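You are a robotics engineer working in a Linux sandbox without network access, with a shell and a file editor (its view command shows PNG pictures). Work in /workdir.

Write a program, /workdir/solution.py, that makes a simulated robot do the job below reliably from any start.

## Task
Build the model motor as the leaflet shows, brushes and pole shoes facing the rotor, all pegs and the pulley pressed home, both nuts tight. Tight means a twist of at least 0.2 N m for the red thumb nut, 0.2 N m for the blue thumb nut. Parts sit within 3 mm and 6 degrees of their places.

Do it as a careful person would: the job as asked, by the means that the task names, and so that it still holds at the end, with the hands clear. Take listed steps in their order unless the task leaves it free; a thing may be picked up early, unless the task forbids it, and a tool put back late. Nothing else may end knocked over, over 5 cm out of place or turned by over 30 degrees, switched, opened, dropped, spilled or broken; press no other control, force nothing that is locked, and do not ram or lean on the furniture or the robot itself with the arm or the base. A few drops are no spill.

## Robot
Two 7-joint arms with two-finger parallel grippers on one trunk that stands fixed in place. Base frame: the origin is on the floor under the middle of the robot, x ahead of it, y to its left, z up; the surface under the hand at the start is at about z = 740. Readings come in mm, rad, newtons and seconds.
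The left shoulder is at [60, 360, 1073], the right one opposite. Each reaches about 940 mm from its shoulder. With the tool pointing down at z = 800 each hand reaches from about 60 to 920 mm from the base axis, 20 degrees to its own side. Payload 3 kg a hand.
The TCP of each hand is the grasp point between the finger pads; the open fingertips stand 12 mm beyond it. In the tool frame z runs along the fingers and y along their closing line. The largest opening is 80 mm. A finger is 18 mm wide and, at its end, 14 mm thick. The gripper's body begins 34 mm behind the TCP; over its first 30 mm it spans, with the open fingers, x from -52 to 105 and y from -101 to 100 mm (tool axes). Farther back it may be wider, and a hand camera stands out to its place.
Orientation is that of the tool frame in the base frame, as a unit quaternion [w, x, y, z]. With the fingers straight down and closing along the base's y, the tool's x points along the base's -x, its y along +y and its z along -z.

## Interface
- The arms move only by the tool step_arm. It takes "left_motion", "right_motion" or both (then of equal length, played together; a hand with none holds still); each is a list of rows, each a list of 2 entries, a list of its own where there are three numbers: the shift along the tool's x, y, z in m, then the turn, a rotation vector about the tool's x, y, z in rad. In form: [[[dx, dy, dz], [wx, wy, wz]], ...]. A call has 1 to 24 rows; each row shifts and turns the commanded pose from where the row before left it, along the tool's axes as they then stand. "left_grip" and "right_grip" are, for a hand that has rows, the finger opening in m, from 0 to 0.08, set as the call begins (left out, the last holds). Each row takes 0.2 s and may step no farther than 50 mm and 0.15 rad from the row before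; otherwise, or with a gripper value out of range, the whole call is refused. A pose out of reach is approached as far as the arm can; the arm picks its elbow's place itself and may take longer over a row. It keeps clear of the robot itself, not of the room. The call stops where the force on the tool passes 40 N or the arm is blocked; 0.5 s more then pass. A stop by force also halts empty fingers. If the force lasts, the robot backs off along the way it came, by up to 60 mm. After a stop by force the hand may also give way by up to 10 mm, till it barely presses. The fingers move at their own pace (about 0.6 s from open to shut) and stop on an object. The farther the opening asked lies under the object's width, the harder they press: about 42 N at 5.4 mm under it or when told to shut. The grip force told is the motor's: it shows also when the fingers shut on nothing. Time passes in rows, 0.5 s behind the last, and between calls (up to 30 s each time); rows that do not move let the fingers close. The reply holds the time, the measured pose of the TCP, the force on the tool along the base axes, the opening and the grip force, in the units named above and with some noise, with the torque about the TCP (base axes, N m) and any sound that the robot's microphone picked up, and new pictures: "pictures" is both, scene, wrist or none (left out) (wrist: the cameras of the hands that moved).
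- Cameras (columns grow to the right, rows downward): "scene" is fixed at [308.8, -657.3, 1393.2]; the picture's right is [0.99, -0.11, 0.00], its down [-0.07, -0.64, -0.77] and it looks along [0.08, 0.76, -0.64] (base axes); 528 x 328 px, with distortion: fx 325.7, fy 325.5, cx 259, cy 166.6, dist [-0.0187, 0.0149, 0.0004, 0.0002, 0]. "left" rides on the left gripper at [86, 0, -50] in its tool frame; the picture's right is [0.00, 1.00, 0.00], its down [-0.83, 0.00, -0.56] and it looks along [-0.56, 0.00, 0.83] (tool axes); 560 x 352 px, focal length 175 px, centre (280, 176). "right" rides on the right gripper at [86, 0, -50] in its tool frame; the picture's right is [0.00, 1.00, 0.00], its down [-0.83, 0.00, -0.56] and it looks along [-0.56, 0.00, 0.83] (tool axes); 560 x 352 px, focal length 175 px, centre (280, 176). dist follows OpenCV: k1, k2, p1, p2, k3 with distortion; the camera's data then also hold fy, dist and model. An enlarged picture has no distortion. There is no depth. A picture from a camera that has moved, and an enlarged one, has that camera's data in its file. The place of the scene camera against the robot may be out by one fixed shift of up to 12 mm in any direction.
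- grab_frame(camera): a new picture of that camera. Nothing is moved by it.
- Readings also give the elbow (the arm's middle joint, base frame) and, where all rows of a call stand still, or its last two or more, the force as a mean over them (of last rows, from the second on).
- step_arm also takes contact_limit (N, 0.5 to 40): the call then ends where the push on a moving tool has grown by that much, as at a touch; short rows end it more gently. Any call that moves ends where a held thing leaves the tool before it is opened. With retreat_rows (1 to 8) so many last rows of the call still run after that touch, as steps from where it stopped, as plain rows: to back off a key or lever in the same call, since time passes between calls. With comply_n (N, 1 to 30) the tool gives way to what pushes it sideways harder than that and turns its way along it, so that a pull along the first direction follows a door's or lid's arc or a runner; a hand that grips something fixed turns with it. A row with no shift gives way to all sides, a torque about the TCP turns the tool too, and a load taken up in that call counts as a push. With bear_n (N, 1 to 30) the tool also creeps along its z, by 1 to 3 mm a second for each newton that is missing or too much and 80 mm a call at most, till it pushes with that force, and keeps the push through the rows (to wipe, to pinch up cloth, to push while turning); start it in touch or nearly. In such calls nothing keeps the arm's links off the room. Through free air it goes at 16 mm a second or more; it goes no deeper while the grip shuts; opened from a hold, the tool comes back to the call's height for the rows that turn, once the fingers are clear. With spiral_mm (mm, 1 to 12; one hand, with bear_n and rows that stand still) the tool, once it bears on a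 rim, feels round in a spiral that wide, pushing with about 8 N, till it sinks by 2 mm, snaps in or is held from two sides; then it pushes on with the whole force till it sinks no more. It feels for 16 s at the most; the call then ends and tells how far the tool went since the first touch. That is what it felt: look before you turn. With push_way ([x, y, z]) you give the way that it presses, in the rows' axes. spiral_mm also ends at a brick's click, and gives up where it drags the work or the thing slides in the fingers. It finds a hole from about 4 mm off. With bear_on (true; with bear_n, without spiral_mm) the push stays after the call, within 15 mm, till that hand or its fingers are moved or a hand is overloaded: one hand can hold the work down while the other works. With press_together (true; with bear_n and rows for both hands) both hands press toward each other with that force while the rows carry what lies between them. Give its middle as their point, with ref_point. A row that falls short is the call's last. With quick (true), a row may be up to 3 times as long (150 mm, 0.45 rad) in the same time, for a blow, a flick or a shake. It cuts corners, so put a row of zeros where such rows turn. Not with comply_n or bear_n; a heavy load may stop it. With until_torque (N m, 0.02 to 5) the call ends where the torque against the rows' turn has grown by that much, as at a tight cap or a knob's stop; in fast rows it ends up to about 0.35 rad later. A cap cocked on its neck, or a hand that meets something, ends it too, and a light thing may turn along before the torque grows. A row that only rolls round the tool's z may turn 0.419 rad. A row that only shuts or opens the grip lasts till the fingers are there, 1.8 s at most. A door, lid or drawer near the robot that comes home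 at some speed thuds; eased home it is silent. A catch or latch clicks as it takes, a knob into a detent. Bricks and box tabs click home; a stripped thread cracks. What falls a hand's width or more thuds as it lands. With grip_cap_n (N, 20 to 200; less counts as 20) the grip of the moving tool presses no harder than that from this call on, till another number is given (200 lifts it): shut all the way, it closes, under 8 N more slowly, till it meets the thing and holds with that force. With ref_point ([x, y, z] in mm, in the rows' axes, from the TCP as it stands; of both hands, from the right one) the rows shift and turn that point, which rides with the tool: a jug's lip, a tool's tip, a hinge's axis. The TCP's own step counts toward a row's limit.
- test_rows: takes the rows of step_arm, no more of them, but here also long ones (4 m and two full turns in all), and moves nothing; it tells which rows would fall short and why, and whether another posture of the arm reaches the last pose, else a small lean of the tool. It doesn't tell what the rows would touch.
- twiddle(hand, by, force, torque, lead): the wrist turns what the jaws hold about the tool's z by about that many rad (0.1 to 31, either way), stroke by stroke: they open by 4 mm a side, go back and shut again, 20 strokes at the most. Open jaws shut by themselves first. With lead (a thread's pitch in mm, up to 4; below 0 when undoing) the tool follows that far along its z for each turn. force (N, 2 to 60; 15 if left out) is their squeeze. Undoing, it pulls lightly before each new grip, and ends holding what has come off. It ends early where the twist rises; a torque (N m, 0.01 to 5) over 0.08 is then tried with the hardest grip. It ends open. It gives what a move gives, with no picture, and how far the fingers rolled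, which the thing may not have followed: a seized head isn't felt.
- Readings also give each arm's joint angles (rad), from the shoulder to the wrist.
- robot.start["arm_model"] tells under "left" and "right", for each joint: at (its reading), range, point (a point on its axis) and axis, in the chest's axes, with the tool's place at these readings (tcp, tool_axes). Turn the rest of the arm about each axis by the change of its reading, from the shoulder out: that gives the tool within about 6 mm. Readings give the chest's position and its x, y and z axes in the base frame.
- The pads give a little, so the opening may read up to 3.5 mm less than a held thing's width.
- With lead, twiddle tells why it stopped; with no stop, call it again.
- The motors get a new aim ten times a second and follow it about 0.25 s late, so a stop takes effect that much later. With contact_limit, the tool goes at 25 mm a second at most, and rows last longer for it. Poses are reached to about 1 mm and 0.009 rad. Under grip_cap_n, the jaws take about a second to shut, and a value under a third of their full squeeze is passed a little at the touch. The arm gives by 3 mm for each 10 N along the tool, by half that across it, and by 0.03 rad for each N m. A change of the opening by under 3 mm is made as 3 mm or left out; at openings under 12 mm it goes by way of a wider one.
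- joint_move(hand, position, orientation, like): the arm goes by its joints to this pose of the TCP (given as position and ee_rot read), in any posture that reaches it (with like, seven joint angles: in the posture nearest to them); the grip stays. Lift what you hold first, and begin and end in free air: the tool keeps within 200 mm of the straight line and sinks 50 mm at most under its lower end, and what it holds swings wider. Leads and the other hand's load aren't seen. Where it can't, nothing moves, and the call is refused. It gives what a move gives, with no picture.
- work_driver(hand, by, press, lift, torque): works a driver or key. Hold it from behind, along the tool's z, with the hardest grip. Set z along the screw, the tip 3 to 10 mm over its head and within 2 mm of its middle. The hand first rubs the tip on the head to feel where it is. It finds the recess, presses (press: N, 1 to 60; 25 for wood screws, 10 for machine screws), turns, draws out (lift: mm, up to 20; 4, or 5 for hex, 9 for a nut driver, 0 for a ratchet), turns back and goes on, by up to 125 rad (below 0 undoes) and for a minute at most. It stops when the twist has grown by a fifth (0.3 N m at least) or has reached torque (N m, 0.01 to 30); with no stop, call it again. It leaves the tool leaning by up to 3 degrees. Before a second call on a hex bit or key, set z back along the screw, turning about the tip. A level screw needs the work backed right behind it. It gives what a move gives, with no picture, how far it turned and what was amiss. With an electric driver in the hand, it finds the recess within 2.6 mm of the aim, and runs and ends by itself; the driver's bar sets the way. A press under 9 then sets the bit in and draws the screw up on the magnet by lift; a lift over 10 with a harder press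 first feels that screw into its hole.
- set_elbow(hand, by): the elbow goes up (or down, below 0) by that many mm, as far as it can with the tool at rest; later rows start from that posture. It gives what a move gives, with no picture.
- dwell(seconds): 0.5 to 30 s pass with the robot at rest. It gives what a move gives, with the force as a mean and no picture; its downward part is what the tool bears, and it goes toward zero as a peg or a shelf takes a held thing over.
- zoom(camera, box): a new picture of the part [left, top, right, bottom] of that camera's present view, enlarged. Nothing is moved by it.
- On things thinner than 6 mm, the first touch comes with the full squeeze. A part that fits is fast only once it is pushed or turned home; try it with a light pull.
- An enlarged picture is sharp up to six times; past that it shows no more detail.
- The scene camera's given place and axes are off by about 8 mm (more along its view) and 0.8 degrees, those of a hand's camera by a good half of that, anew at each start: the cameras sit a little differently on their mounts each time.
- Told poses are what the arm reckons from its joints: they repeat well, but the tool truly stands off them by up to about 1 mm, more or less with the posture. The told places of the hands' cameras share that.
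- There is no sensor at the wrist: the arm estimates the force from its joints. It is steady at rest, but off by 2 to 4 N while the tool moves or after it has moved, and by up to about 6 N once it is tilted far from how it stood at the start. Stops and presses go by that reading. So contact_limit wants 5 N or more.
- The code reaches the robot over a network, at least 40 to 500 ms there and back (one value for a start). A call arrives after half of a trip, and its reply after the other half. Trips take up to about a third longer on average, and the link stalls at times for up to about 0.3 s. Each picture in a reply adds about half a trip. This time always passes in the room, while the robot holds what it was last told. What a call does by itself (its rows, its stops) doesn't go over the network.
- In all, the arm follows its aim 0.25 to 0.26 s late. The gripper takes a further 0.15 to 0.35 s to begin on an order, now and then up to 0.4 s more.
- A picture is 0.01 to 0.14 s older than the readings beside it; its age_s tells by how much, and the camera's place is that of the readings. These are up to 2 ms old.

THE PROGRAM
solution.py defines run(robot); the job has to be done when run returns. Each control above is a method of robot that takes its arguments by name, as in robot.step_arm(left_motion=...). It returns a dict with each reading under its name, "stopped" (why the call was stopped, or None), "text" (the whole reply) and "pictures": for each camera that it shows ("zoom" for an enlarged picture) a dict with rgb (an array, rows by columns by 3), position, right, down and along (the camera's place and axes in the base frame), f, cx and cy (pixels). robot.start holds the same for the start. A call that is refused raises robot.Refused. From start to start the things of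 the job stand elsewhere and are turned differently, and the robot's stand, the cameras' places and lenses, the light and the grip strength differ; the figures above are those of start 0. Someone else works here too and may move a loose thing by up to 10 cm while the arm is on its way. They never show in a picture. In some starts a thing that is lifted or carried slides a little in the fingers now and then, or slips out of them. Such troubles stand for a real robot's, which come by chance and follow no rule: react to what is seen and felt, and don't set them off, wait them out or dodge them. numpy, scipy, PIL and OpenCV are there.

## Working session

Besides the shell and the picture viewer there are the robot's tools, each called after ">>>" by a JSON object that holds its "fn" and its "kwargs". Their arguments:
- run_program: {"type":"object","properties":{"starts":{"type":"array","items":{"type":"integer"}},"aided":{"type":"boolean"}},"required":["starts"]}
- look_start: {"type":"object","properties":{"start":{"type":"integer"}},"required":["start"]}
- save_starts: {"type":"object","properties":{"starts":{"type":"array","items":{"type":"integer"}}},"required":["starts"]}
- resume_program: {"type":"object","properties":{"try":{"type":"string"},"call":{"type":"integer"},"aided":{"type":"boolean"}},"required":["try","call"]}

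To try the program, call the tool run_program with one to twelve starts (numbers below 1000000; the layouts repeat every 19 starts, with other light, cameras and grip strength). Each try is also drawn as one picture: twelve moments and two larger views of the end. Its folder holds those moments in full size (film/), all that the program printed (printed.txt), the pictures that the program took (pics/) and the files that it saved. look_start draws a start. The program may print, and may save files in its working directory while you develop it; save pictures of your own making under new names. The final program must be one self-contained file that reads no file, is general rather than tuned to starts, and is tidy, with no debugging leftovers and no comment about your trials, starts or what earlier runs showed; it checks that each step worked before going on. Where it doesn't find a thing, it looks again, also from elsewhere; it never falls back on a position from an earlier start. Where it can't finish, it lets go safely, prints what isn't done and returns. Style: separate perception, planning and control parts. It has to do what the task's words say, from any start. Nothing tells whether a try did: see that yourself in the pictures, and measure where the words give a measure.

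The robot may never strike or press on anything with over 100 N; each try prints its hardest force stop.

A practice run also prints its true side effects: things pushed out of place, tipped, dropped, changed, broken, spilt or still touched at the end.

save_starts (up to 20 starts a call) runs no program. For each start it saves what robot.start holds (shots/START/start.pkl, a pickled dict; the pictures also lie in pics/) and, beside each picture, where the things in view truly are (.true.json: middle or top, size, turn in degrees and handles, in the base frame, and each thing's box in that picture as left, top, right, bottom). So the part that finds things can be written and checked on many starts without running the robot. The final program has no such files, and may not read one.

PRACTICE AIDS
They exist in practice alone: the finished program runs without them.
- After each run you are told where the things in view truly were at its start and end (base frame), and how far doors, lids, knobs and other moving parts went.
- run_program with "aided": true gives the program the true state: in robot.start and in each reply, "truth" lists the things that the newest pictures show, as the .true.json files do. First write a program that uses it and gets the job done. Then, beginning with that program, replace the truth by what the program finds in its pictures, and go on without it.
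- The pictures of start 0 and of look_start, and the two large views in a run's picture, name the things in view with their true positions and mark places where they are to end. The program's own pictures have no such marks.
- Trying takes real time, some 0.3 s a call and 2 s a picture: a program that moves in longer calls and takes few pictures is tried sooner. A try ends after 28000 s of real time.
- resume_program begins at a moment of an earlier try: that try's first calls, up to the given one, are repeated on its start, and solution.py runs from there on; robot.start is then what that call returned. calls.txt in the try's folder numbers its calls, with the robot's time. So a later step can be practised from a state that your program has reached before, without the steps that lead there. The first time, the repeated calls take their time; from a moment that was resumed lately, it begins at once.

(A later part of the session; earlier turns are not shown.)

```bash
cd /workdir; cat src/k_job.py src/j_fitter.py
```

```text
# ======================================================================================
# The job
# ======================================================================================

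ATTEMPTS = 8


class Job:
    """Mounts the parts in the order of the leaflet."""

    def __init__(self, robot):
        self.scene = Scene()
        self.mover = Mover(robot, self.scene)
        self.planner = self.mover.planner
        self.lookout = Lookout(self.scene, self.mover)
        self.fitter = Fitter(self.scene, self.mover, self.lookout)

    def loaded_arm(self):
        return next((arm for arm in self.mover.arms.values() if arm.load), None)

    def put_aside(self, part):
        """Lays a part elsewhere or, if no hand can take it where it lies, does something about that."""
        blocker = self.planner.blocker(part, False)
        stop = None if blocker else self.planner.lifting(part)
        drag = None if blocker or stop else self.planner.dragging(part)
        if stop:
            self.fitter.lay_down(self.fitter.pick(part, stop))
        elif drag:
            self.fitter.drag(part, *drag)
        else:
            other = blocker or self.planner.hindrance(part)
            stop = other and self.planner.lifting(other)
            if stop is None:
                raise Trouble(f"no hand can take the {part.name}")
            self.fitter.lay_down(self.fitter.pick(other, stop))

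    def get_ready(self, part=None):
        """Empties the hands of anything but the part, and makes sure of the base's place."""
        self.lookout.locate(self.scene.base)
        arm = self.loaded_arm()
        if arm and arm.load.part is not part:
            self.fitter.lay_down(arm)

    def clear_ground(self):
        """Moves the parts that the growing motor would shut in."""
        for part in self.scene.parts:
            for _ in range(4):
                try:
                    self.get_ready()
                    self.lookout.locate(part)
                    if not self.planner.gets_shut_in(part):
                        break
                    self.put_aside(part)
                except Trouble as trouble:
                    print(trouble)

    def fetch(self, part):
        """Clears the way for a part and picks it up."""
        for _ in range(5):
            self.lookout.locate(part)
            blocker = self.planner.blocker(part)
            stop = None if blocker else self.planner.picking(part)
            if stop:
                return self.fitter.pick(part, stop)
            self.put_aside(blocker or self.planner.hindrance(part) or part)
        raise Trouble(f"the way for the {part.name} is not clear")

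    def deliver(self, arm):
        """Brings a held part home, by way of the other hand if need be."""
        part = arm.load.part
        for _ in range(7):
            if arm.load.in_doubt:
                break
            stop = self.planner.placing(part, arm.side, arm.load.grasp)
            stops = None if stop else self.planner.handover(part, arm.side, arm.load.grasp)
            if stop:
                if self.fitter.bring_home(arm, stop):
                    return arm
            elif stops:
                arm = self.fitter.hand_over(arm, *stops)
            else:
                break
        self.fitter.lay_down(arm)
        raise Trouble(f"the {part.name} has to be taken afresh")

    def attempt(self, part):
        """One go at a part from whatever state it is in. True if it is home."""
        self.get_ready(part)
        arm = self.loaded_arm()
        if arm is None:
            self.lookout.locate(part)
        if arm is None and self.scene.standing_out(part) is not None:
            arm = self.fitter.finish_again(part)
        else:
            arm = self.deliver(arm or self.fetch(part))
        proud = self.lookout.measure_seating(arm, part)
        if proud is None:
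            raise self.fitter.lose_sight_of(part, "is not on its seat")
        return proud < 1.5

    def mount(self, part):
        for _ in range(ATTEMPTS):
            try:
                part.mounted = self.attempt(part)
            except Displaced as trouble:
                print(trouble)
                self.lookout.look_around(self.scene.base.middle)
            except Trouble as trouble:
                print(trouble)
            if part.mounted:
                return True
        return False

    def run(self):
        self.lookout.first_survey()
        self.clear_ground()
        for part in self.scene.parts:
            if not part.mounted and not self.mount(part):
                break
        for arm in self.mover.arms.values():
            self.mover.park(arm)


def run(robot):
    Job(robot).run()


# ======================================================================================
# Control: picking parts up, passing them on and bringing them home
# ======================================================================================

TOUCH = 7.0
HOVER = 6.0


class Fitter:
    """The skills that handle one part."""

    def __init__(self, scene, mover, lookout):
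        self.scene, self.mover, self.planner, self.lookout = scene, mover, mover.planner, lookout

    def close_on(self, arm, part, grasp):
        """Shuts the jaws and checks by their width that they have the part."""
        arm.set_opening(0)
        if not -4.5 < arm.width - grasp.width < 1.5:
            arm.set_opening(max(grasp.opening, arm.width + JAW_PLAY))
            arm.glide(arm.aim @ shift(z=-45), stride=15)
            return False
        tool = inverse(part.frame) @ arm.tool
        tool = tool @ shift(y=(inverse(tool) @ grasp.tool)[1, 3])
        arm.load = Load(part, Grasp(tool, grasp.width, grasp.contact, grasp.cost), arm.width)
        return True

    def let_go(self, arm, back=45.0):
        opening, arm.load = arm.load.grasp.opening, None
        arm.set_opening(opening)
        arm.glide(arm.aim @ shift(z=-15), arm.aim @ shift(z=-back), stride=12)

    @staticmethod
    def lose_sight_of(thing, why):
        thing.last_seen, thing.frame = thing.middle, None
        return Trouble(f"the {thing.name} {why}")

    def approach(self, part, stop, opening):
        """Brings a hand to 40 mm short of a grasp, looking at the part twice on the way."""
        arm, views = self.mover.take_turn(stop.side), []
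        self.mover.travel(arm, stop.tool @ shift(z=-85), stop.joints, opening)
        if not self.lookout.close_look(arm, part, views):
            raise self.lose_sight_of(part, "is not where it was seen")
        self.mover.expect_free(arm, arm.glide(part.frame @ stop.grasp.tool @ shift(z=-40), stride=20))
        if not self.lookout.close_look(arm, part, views):
            raise self.lose_sight_of(part, "has moved")
        return arm

    @staticmethod
    def reach_in(arm, tool, opening=None):
        """Feels its way to a grasp; draws back and gives False if something is in the way."""
        start = arm.aim
        arm.glide(tool @ shift(z=-16), tool, stride=5, opening=opening, contact_limit=TOUCH)
        if gap(arm.tool, tool)[0] > 3:
            arm.glide(start, stride=15)
            return False
        return True

    def grip(self, part, stop):
        grasp = stop.grasp
        arm = self.approach(part, stop, grasp.opening)
        tool = part.frame @ grasp.tool
        tool = shift(z=max(TABLE + 1.2 - lowest_points(hand_boxes(grasp.opening), tool).min(), 0)) @ tool
        if not self.reach_in(arm, tool) or not self.close_on(arm, part, grasp):
            raise self.lose_sight_of(part, "could not be gripped as planned")
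        return arm

    def pick(self, part, stop):
        arm = self.grip(part, stop)
        start = arm.aim
        if arm.glide(shift(z=12) @ start, stride=4, contact_limit=16)["stopped"]:
            arm.glide(start, stride=4, contact_limit=16)
            self.let_go(arm)
            raise self.lose_sight_of(part, "is caught on something")
        self.mover.expect_free(arm, arm.glide(shift(z=45) @ start, stride=10))
        self.lookout.check_load(arm)
        return arm

    def drag(self, part, stop, end):
        """Slides a part over the table under the fingertips."""
        change = end @ inverse(stop.tool)
        arm = self.approach(part, stop, stop.grasp.width)
        tool = part.frame @ stop.grasp.tool
        arm.glide(shift(z=8) @ tool, shift(z=-4) @ tool, stride=4, contact_limit=TOUCH)
        arm.bear(-UP, 10, 2)
        arm.glide(change @ arm.aim, stride=6, bear_n=10)
        arm.glide(shift(z=50) @ arm.aim, stride=15)
        part.frame = change @ part.frame
        if not self.lookout.close_look(arm, part, []):
            self.lose_sight_of(part, "has not followed the fingers")

    def hand_over(self, giver, giving, taking):
        part, taker, grasp, views = giver.load.part, giver.other, taking.grasp, []
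        self.mover.travel(giver, giving.tool, giving.joints)
        if self.lookout.check_load(giver):
            return giver
        self.mover.travel(taker, part.frame @ grasp.tool @ shift(z=-70), taking.joints, grasp.opening)
        offset = np.eye(4)
        for back in (35, 0):
            held = part.frame
            part.frame = offset @ held
            if not self.lookout.close_look(taker, part, views, (1.5, 1.5, 1.5, 0.7, 0.7, 0.7)):
                taker.glide(taker.aim @ shift(z=-40), stride=20)
                raise Trouble(f"the {taker.side} hand does not see the {part.name}")
            seen, offset = part.frame, part.frame @ inverse(held)
            taker.glide(seen @ grasp.tool @ shift(z=-back), stride=5, contact_limit=TOUCH)
        part.frame = seen
        if gap(taker.tool, seen @ grasp.tool)[0] > 3:
            taker.glide(taker.aim @ shift(z=-60), stride=15)
            raise Trouble(f"the {taker.side} hand could not reach the {part.name}")
        if not self.close_on(taker, part, grasp):
            raise Trouble(f"the {taker.side} hand did not grip the {part.name}")
        self.let_go(giver, 60)
        self.lookout.check_load(taker)
        return taker

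    def lay_down(self, arm):
        """Lays the held part on a free spot."""
        part = arm.load.part
        stop = self.planner.laying(part, arm.side, arm.load.grasp)
        if stop is None:
            raise Trouble(f"there is no place for the {part.name}")
        self.mover.take_turn(arm.side)
        self.mover.travel(arm, shift(z=70) @ stop.tool, stop.joints)
        arm.glide(shift(z=15) @ stop.tool, stride=5, contact_limit=TOUCH)["stopped"] or arm.glide(
            shift(z=-3) @ stop.tool, stride=2.5, contact_limit=TOUCH)
        self.let_go(arm)
        if not self.lookout.close_look(arm, part, []):
            self.lose_sight_of(part, "has moved")

    @contextlib.contextmanager
    def braced_for(self, part):
        """Has the other hand hold the motor while a part is pushed on sideways."""
        if not part.goes_on_sideways:
            yield
            return
        stop, post = self.planner.bracing(), self.scene.parts[0]
        arm = self.mover.arms[stop.side]
        self.mover.travel(arm, stop.tool @ shift(z=-50), stop.joints, stop.grasp.opening)
        if not self.lookout.check_motor(arm, post) or not self.reach_in(arm, self.planner.bracing().tool):
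            raise Trouble("the motor cannot be held")
        try:
            arm.set_opening(0)
            if abs(arm.width - stop.grasp.width) > 4:
                raise Trouble("the motor was not gripped")
            yield
        finally:
            arm.set_opening(stop.grasp.opening + 6)
            arm.glide(arm.aim @ shift(z=-60), stride=15)

    def bring_home(self, arm, stop):
        """Brings the held part onto its seat and lets go. False if things have shifted and it needs a new plan."""
        part, scene = arm.load.part, self.scene
        twin = inverse(scene.seat_of(part)) @ stop.frame

        def tool_at(out):
            return scene.seat_of(part) @ pose(-out * part.way) @ twin @ arm.load.grasp.tool

        def all_in_place():
            if self.lookout.check_load(arm):
                return False
            if self.lookout.check_motor(arm, part):
                return True
            arm.glide(shift(z=40) @ arm.aim, stride=15)
            raise Displaced("the motor is not where it was seen")

        hover = part.travel + HOVER
        self.mover.take_turn(arm.side)
        self.mover.travel(arm, shift(z=40) @ tool_at(hover), stop.joints)
        if not all_in_place():
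            return False
        with self.braced_for(part):
            arm.glide(shift(z=38) @ tool_at(hover), tool_at(hover), stride=5, contact_limit=TOUCH)
            if not all_in_place():
                return False
            if part.fit == "screwed":
                arm.glide(tool_at(hover - 2), tool_at(part.travel - 4), stride=1.5, contact_limit=TOUCH - 1)
            else:
                self.enter(arm, tool_at(hover - 2), tool_at(0))
            self.finish(arm, tool_at(0))
        return True

    def enter(self, arm, start, home):
        """Starts a part into its seat, feeling round for it if it stands on the rim."""
        part = arm.load.part
        way = self.scene.seat_of(part)[:3, :3] @ part.way

        def depth():
            return part.travel - (home[:3, 3] - arm.tool[:3, 3]) @ way

        arm.glide(start, pose((7 - part.travel) * way) @ home, stride=2, contact_limit=14 if part.fit == "pressed" else TOUCH)
        if depth() < 2.2:
            arm.bear(way, 15 if part.fit == "pressed" else 8, spiral_mm=4)
        if depth() < 2.2:
            arm.glide(start, shift(z=30) @ start, stride=6)
            raise Trouble(f"the {part.name} does not go in")

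    def finish(self, arm, home):
        """Takes a part that has entered the rest of the way, as its fit asks, and lets go of it."""
        part = arm.load.part
        way = self.scene.seat_of(part)[:3, :3] @ part.way
        home = pose(((home[:3, 3] - arm.aim[:3, 3]) @ way) * way) @ arm.aim
        if part.fit == "loose":
            arm.glide(pose(3 * way) @ home, stride=2.5, contact_limit=TOUCH + 2)
        elif part.fit == "pressed":
            self.press(arm, home, way, 1.4 if part.goes_on_sideways else 1.0)
        else:
            self.screw(arm, way)
        self.let_go(arm, 40)

    @staticmethod
    def press(arm, home, way, give):
        """Presses ever harder till the part snaps home; the arm's own spring turns overshoot into force."""
        for overshoot, stride in ((7, 1.5), (11, 1.5), (15, 1.5), (17, 4), (20, 6)):
            if "snap" in arm.glide(pose(give * overshoot * way) @ home, stride=stride)["text"]:
                break
        arm.glide(pose(((arm.tool[:3, 3] - home[:3, 3]) @ way) * way) @ home, stride=3)

    def screw(self, arm, way):
        arm.bear(way, 5)
        for _ in range(3):
            reply = arm.call("twiddle", hand=arm.side, by=31, force=15, torque=0.35, lead=1.0)
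            arm.aim = arm.tool
            if "tight" in reply["text"]:
                break

    def finish_again(self, part):
        """Takes hold of a part that is not yet home on its seat, and finishes it."""
        out = self.scene.standing_out(part)
        part.frame = self.scene.seat_of(part) @ pose(-out * part.way)
        stop = self.planner.regripping(part)
        if stop is None:
            raise Trouble(f"no hand can get at the {part.name}")
        arm = self.grip(part, stop)
        with self.braced_for(part):
            self.finish(arm, self.scene.seat_of(part) @ stop.grasp.tool)
        return arm
```

```bash
cd /workdir; cat src/g_arm.py src/h_mover.py; cat dev/lg; cat dev/xdev.py
```

```text
# ======================================================================================
# Control: one arm, its gripper and its camera
# ======================================================================================

STILL = [[0.0, 0.0, 0.0], [0.0, 0.0, 0.0]]


class Trouble(Exception):
    """Something did not go as planned; the step in hand is to be tried afresh."""


class Displaced(Trouble):
    """The motor has to be looked for again."""


@dataclass
class Load:
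    """A part in the jaws, the grasp as last measured, and the width at which they closed on it."""
    part: Part
    grasp: Grasp
    width: float
    in_doubt: bool = False


class Arm:
    """Moves one arm and keeps its latest readings."""

    def __init__(self, robot, side):
        self.robot, self.side = robot, side
        chest = pose(robot.start["chest position"], np.array(robot.start["chest axes"]).T)
        self.kinematics = Kinematics(robot.start["arm_model"][side], chest)
        self.picture_size = np.array(robot.start["pictures"][side]["rgb"].shape[1::-1], float)
        self.focal = robot.start["pictures"][side]["f"]
        self.mount = NOMINAL_MOUNT
        self.other = None
        self.load = None
        self.settled = False
        self.read(robot.start)
        self.aim = self.tool

    def read(self, reply):
        w, x, y, z = reply[f"{self.side}_ee_rot"]
        self.tool = pose(reply[f"{self.side}_position"], Rotation.from_quat([x, y, z, w]).as_matrix())
        self.joints = np.array(reply[f"{self.side}_joint angles"])
        self.force = np.array(reply[f"{self.side}_contact_force"])
        self.moment = np.array(reply[f"{self.side}_moment"])
        self.width = reply[f"{self.side}_gripper_width"]
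        if self.load:
            self.load.part.frame = self.tool @ inverse(self.load.grasp.tool)

    def call(self, control, **arguments):
        try:
            reply = getattr(self.robot, control)(**arguments)
        except self.robot.Refused as refusal:
            raise Trouble(f"the {self.side} arm refused a move: {refusal}") from None
        for arm in (self, self.other):
            arm.read(reply)
        self.settled = control == "dwell"
        if reply["stopped"]:
            self.aim = self.tool
        return reply

    def check_grip(self):
        if self.load and self.width < min(self.load.width - 5, 6):
            part, self.load = self.load.part, None
            part.last_seen, part.frame = part.middle, None
            raise Trouble(f"the {part.name} has slipped out of the {self.side} hand")

    def settle(self):
        """Comes to rest in free air; further moves are reckoned from where the tool then is."""
        if not self.settled:
            self.call("dwell", seconds=0.5)
            self.aim = self.tool
            self.check_grip()

    def play(self, rows, opening=None, **options):
        """Plays rows in as many calls as they need, up to the first stop."""
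        if opening is not None:
            options[f"{self.side}_grip"] = float(np.clip(opening, 0, 80)) / 1000
        for first in range(0, len(rows), 24):
            reply = self.call("step_arm", **{f"{self.side}_motion": rows[first:first + 24]}, **options)
            if reply["stopped"]:
                break
        return reply

    def glide(self, *targets, stride=40.0, opening=None, **options):
        """Straight moves through the targets, stride mm a row. Returns the reply."""
        rows, here, passed = [], self.aim, [self.aim]
        for target in targets:
            distance, angle = gap(here, target)
            count = int(max(distance / stride, np.radians(angle) / 0.13)) + 1
            path = [between(here, target, k / count) for k in range(count + 1)]
            for a, b in zip(path, path[1:]):
                step = inverse(a) @ b
                rows.append([(step[:3, 3] / 1000).tolist(), vector_of(step[:3, :3]).tolist()])
            passed += [between(here, target, share) for share in np.linspace(0, 1, int(distance * 4) + 2)
                       if "contact_limit" in options]
            here = target
        self.aim = here
        reply = self.play(rows, opening, **options)
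        if reply["stopped"] and "row's line" in reply["stopped"]:
            self.aim = min(passed, key=lambda place: gap(place, self.tool)[0])
        elif "bear_n" in options:
            self.aim = self.tool
        self.check_grip()
        return reply

    def bear(self, way, force, rows=3, **options):
        """Presses along a direction of the base frame for some still rows."""
        reply = self.play([STILL] * rows, bear_n=force, push_way=(way @ self.tool[:3, :3]).tolist(), **options)
        self.aim = self.tool
        self.check_grip()
        return reply

    def swing(self, target, joints):
        """A move by the joints, through free air."""
        x, y, z, w = Rotation.from_matrix(target[:3, :3]).as_quat()
        reply = self.call("joint_move", hand=self.side, position=target[:3, 3].tolist(),
                          orientation=[w, x, y, z], like=[float(q) for q in joints])
        self.aim = self.tool if reply["stopped"] else target
        self.check_grip()
        return reply

    def set_opening(self, opening, **options):
        return self.play([STILL], opening, **options)

    def enlarge(self, box_):
        self.settle()
        return self.robot.zoom(camera=self.side, box=[float(v) for v in box_])["pictures"]["zoom"]

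    def viewpoint(self, picture):
        """The tool's pose, the camera's mount and what hides things, for a picture just taken."""
        axes = Rotation.from_matrix(np.column_stack([picture["right"], picture["down"], picture["along"]]))
        tool = pose(self.tool[:3, 3], axes.as_matrix() @ NOMINAL_MOUNT[:3, :3].T)
        hiders = [(hand_shape(round(self.width), False), tool), (hand_shape(round(self.other.width)), self.other.tool)]
        return tool, self.mount, hiders

    def picture(self, box_):
        """An enlarged picture of a part of the camera's view, as a View."""
        picture = self.enlarge(box_)
        return View(picture, *self.viewpoint(picture))

    def panorama(self):
        """Four enlarged pictures, brought to one exposure and joined."""
        self.settle()
        wide = self.robot.grab_frame(camera=self.side)["pictures"][self.side]["rgb"]
        pictures, tiles = [], []
        for corner in ((0.5, 0), (1.5, 0), (0.5, 1), (1.5, 1)):
            box_ = np.array([corner, np.add(corner, 1)]) * self.picture_size / 3
            (left, top), (right, bottom) = np.rint(box_).astype(int)
            pictures.append(self.enlarge(box_.ravel()))
            gain = wide[top:bottom, left:right].mean() / pictures[-1]["rgb"].mean()
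            tiles.append(np.clip(pictures[-1]["rgb"] * gain, 0, 255).astype(np.uint8))
        whole = {**pictures[0], "rgb": np.vstack([np.hstack(tiles[:2]), np.hstack(tiles[2:])])}
        return Panorama(whole, white_of(wide), *self.viewpoint(whole))

    def picture_of(self, points, margin=6.0):
        """The closest picture that takes in the points with margin mm around them."""
        seen = carry(inverse(self.tool @ self.mount), points)
        depth = np.maximum(seen[:, 2:], 20.0)
        pixels, slack = seen[:, :2] / depth * self.focal + self.picture_size / 2, margin * self.focal / depth
        low, high = (pixels - slack).min(axis=0), (pixels + slack).max(axis=0)
        size = self.picture_size * np.clip(((high - low) / self.picture_size).max(), 1 / 6, 1)
        corner = np.clip((low + high - size) / 2, 0, self.picture_size - size)
        return self.picture([*corner, *(corner + size)])


# ======================================================================================
# Control: moving both arms about the table
# ======================================================================================

DOWN = turn("y", 180)
SIGN = {"left": 1, "right": -1}


class Mover:
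    """Takes either arm from place to place, over the things on the table and past the other arm."""

    def __init__(self, robot, scene):
        self.scene = scene
        left, right = Arm(robot, "left"), Arm(robot, "right")
        left.other, right.other = right, left
        self.arms = {"left": left, "right": right}
        self.planner = Planner(scene, {side: arm.kinematics for side, arm in self.arms.items()})

    def surroundings(self, arm):
        """Points on all that the arm's hand and its load must keep off."""
        things = self.scene.things(arm.load and arm.load.part)
        other_hand = carry(arm.other.tool, hand_shape(round(arm.other.width)).cloud)
        return np.vstack([other_hand] + [thing.cloud[::3] for thing in things])

    def travel(self, arm, target, joints=None, opening=None):
        """Brings the tool to a pose: up, across and down. joints is a posture near the one wanted."""
        goal = arm.kinematics.solve(target, joints) if joints is not None else None
        if goal is None:
            goal = arm.kinematics.posture(target)
        load = (arm.load.part, arm.load.grasp) if arm.load else ()
        boxes = self.planner.boxes(arm.width, *load)
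        way = None if goal is None else self.planner.way(arm.side, arm.joints, target, goal, boxes, self.surroundings(arm))
        if way is None:
            raise Trouble(f"the {arm.side} arm has no free way")
        rise, above, joints = way
        if rise:
            self.expect_free(arm, arm.glide(shift(z=rise) @ arm.aim, stride=25))
        self.expect_free(arm, arm.swing(above, joints))
        if opening is not None or gap(above, target)[0] > 1:
            self.expect_free(arm, arm.glide(target, stride=20, opening=opening))

    @staticmethod
    def expect_free(arm, reply):
        if reply["stopped"]:
            arm.settle()
            raise Trouble(f"the {arm.side} arm was stopped on its way")

    def park(self, arm):
        """Takes an arm to its own side, out of the other's way."""
        if SIGN[arm.side] * arm.tool[1, 3] > 600 and not arm.load and arm.tool[2, 3] > TABLE + 220:
            return
        if arm.load:
            self.travel(arm, pose((450, SIGN[arm.side] * 380, TABLE + 150), arm.tool[:3, :3]), arm.joints)
        else:
            self.travel(arm, shift(450, SIGN[arm.side] * 640, TABLE + 270) @ DOWN)

    def take_turn(self, side):
        """The arm of that side, with the other one parked."""
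        self.park(self.arms[side].other)
        return self.arms[side]
#!/bin/bash
# lg run from-pattern [to-pattern]: compact log
awk -v a="$2" -v b="$3" '$0~a{f=1} b!=""&&$0~b{f=0} f' /workdir/runs/$1/log.txt | cut -c1-${W:-200}
# ---- development wrapper: logging, overlays, checkpoints ----
import pickle, os, time, glob, traceback, builtins
from PIL import Image
np.set_printoptions(precision=2,suppress=True,linewidth=220)
LOG=open('log.txt','w',buffering=1)
def log(*a): print(*a,file=LOG)
CFG=eval(open('/workdir/dev/cfg.txt').read())
NC=[0]; JOB=[None]; TRUTH={}
def rel(a,b):
    d=inverse(a)@b; return f'{np.round(d[:3,3],1)}{np.round(np.degrees(vector_of(d[:3,:3])),1)}'
def wrel(a,b,shape):
    return f'{np.round(carry(b,shape.middle)-carry(a,shape.middle),1)}{np.round(np.degrees(vector_of(b[:3,:3]@a[:3,:3].T)),1)}'
def print(*a,**k):
    if 'file' in k: return builtins.print(*a,**k)
    log('!!',*a); builtins.print(NC[0],str(a[0])[:110])
class Proxy:
    def __init__(s,r,start): s.r=r; s.start=start; s.Refused=r.Refused
    def __getattr__(s,n):
        f=getattr(s.r,n)
        def g(**k):
            try: r=f(**k)
            except s.Refused as e: NC[0]+=1; log(NC[0],n,'REFUSED',str(e)[:200]); raise
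            NC[0]+=1
            for t in r.get('truth',[]) or []: TRUTH[t['name']]=t
            if n not in('zoom','grab_frame','dwell'):
                h=k.get('hand') or ('left' if 'left_motion' in k else 'right')
                o={a:(np.round(b,3).tolist() if a!='hand' else b) for a,b in k.items() if a not in('left_motion','right_motion','hand','like','orientation','position')}
                ex=[l for l in r['text'].split('\n') if l and not l.startswith(('left','right','chest','clock','stopped','stops so far'))]
                log(f" {NC[0]} {r['clock']} {n[:4]} {h[0]}",' '.join(f'{a[:12]}={b}' for a,b in o.items()),np.array(r[h+'_position']),'F',np.array(r[h+'_contact_force']),'w',r[h+'_gripper_width'],(r['stopped'] or '').replace('stopped in ','').replace(' (the readings are from after the stop); the commanded pose is now the measured one','').replace(' (right hand)','').replace(' (left hand)','').replace('the force on the tool changed by as much as was asked; the commanded pose now lies on the row','TOUCH@@').split('@@')[0][:130],*[e[:400] for e in ex])
            return r
        return g
def save_view(v,items,tag):
    im=v.rgb.copy()
    for shape,frame in items:
        idx=shape.edges_seen_from(carry(inverse(frame),v.camera[:3,3]))
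        P=carry(frame,shape.edge_points[idx]); P=P[v.shows(P,[i for i in items if i[0] is not shape])]
        for u,w in v.project(P): cv2.circle(im,(int(round(u*16)),int(round(w*16))),10,(255,0,255),-1,cv2.LINE_AA,4)
    Image.fromarray(im).save(f'v{NC[0]:04d}_{tag}.jpg',quality=90)
    if CFG.get('keep'): pickle.dump(({'rgb':v.rgb,'f':v.focal,'cx':v.centre[0]+.5,'cy':v.centre[1]+.5},v.tool,v.camera,[f for _,f in items]),open(f'v{NC[0]:04d}_{tag}.pkl','wb'))
LAST=[None]
def wrap_(cls,name,fn):
    old=getattr(cls,name)
    setattr(cls,name,lambda self,*a,**k: fn(old,self,*a,**k))
def _pic(old,self,*a):
    LAST[0]=old(self,*a); return LAST[0]
wrap_(Arm,'picture',_pic)
def _cl(old,self,arm,part,views,*a):
    f=part.frame; r=old(self,arm,part,views,*a); s=edge_support(part.shape,views[-1:],part.frame,self.scene.bodies(part))
    log(f'  look {NC[0]} {r} sup {s[0]:.2f}/{s[1]:.0f}',wrel(f,part.frame,part.shape)); save_view(views[-1],[part.body],'look'); return r
wrap_(Lookout,'close_look',_cl)
def _ld(old,self,arm):
    g=arm.load.grasp.tool; p=arm.load.part
    try: r=old(self,arm)
    except Trouble:
        if p.frame is not None: save_view(LAST[0],[p.body],'load')
        raise
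    F=LAST[0].tool@inverse(arm.load.grasp.tool); s=edge_support(p.shape,LAST,F); d=inverse(arm.load.grasp.tool)@g
    log(f'  load {NC[0]} slid={r} sup {s[0]:.2f}/{s[1]:.0f}',rel(np.eye(4),d)); save_view(LAST[0],[(p.shape,F)],'load'); return r
wrap_(Lookout,'check_load',_ld)
def _mo(old,self,arm,part):
    f=self.scene.base.frame; r=old(self,arm,part); m=self.scene.motor(); s=edge_support(m.shape,LAST,m.frame,[part.body])
    log(f'  motor {NC[0]} {r} sup {s[0]:.2f}/{s[1]:.0f}',rel(f@part.seat,m.frame@part.seat),m.frame[:3,3]); save_view(LAST[0],[m.body,part.body],'motor'); return r
wrap_(Lookout,'check_motor',_mo)
def _se(old,self,arm,part):
    f=self.scene.base.frame; p0=part.frame; r=old(self,arm,part); m=self.scene.motor(); s=edge_support(part.shape,LAST,part.frame,[m.body])
    log(f'  seat {NC[0]} proud={r if r is None else round(r,2)} sup {s[0]:.2f} base',rel(f,m.frame),'felt',np.round(carry(inverse(f@part.seat),carry(p0,part.shape.middle))-part.shape.middle,1)); save_view(LAST[0],[m.body,part.body],'seat'); return r
wrap_(Lookout,'measure_seating',_se)
def desc(st): return st and f"{st.side[0]} w{st.grasp.width} tcp{np.round(st.grasp.tool[:3,3],0)} tilt{tilt_of(st.tool):.0f} str{st.cost:.1f} at{np.round(st.tool[:3,3])}"
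for _n in('picking','placing','laying','handover','dragging','regripping'):
    def _pl(old,self,*a,_n=_n):
        t=time.time(); r=old(self,*a); log(f'  {_n} {a[0].name} {time.time()-t:.0f}s',[desc(x) for x in r] if isinstance(r,list) else (desc(r[0]),wrel(r[0].tool,r[1],a[0].shape)) if isinstance(r,tuple) else desc(r))
        if r is None and _n!='placing': pickle.dump(state(JOB[0]),open(f'none{NC[0]}.pkl','wb'))
        return r
    wrap_(Planner,_n,_pl)
_find=find
def find(thing,*a):
    r=_find(thing,*a); log(f'  find {thing.name} {r[0]:.2f}',r[1] is not None and (np.round(carry(r[1],thing.shape.middle)),r[1][2,:3])); return r
def state(job):
    sc=job.scene
    return dict(n=NC[0],frames=[t.frame for t in [sc.base,*sc.holders,*sc.parts]],mounted=[p.mounted for p in sc.parts],fix=[(f.name,f.frame) for f in sc.fixtures],
      arms={s:(a.mount,a.aim) for s,a in job.mover.arms.items()},start=START[0])
def restore(sc,st):
    for t,f in zip([sc.base,*sc.holders,*sc.parts],st['frames']): t.frame=f
    for p,m in zip(sc.parts,st['mounted']): p.mounted=m
    sc.fixtures=[Thing(n,globals()[n.replace(' ','_')+'_shape'](),[],[],f) for n,f in st['fix']]
class Halt(Exception): pass
def _mount(old,self,part):
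    k=self.scene.parts.index(part); pickle.dump(state(self),open(f'ck{k}.pkl','wb')); log(f'== {k} {part.name} call {NC[0]}')
    if k>=CFG.get('stop',99): raise Halt
    return old(self,part)
wrap_(Job,'mount',_mount)
def _cg(old,self):
    pickle.dump(state(self),open('ck_s.pkl','wb')); log(f'== surveyed call {NC[0]}')
    if CFG.get('stop')==-1: raise Halt
    return old(self)
wrap_(Job,'clear_ground',_cg)
START=[None]
def run(robot):
    global ATTEMPTS
    ATTEMPTS=CFG.get('attempts',ATTEMPTS)
    st=CFG.get('resume') and pickle.load(open('/workdir/runs/'+CFG['resume']+'.pkl','rb'))
    START[0]=st['start'] if st else {**robot.start,'pictures':{k:{'rgb':np.broadcast_to(np.uint8(0),v['rgb'].shape),'f':v['f']} for k,v in robot.start['pictures'].items()}}
    global job
    job=JOB[0]=Job(Proxy(robot,START[0]))
    if st:
        NC[0]=CFG.get('call',st['n']); restore(job.scene,st); r=robot.dwell(seconds=.5); NC[0]+=1
        for s,a in job.mover.arms.items(): a.read(r); a.mount,a.aim=st['arms'][s]
        job.lookout.first_survey=lambda:None
        if not CFG.get('clear'): job.clear_ground=lambda:None
    if 'hook' in CFG: exec(open('/workdir/dev/'+CFG['hook']).read(),globals())
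    try: job.run()
    except Halt: pass
    except Exception: log(traceback.format_exc()); builtins.print(traceback.format_exc()[-500:])
    pickle.dump(state(job),open('ck_end.pkl','wb')); log('== end',NC[0],time.process_time())
```

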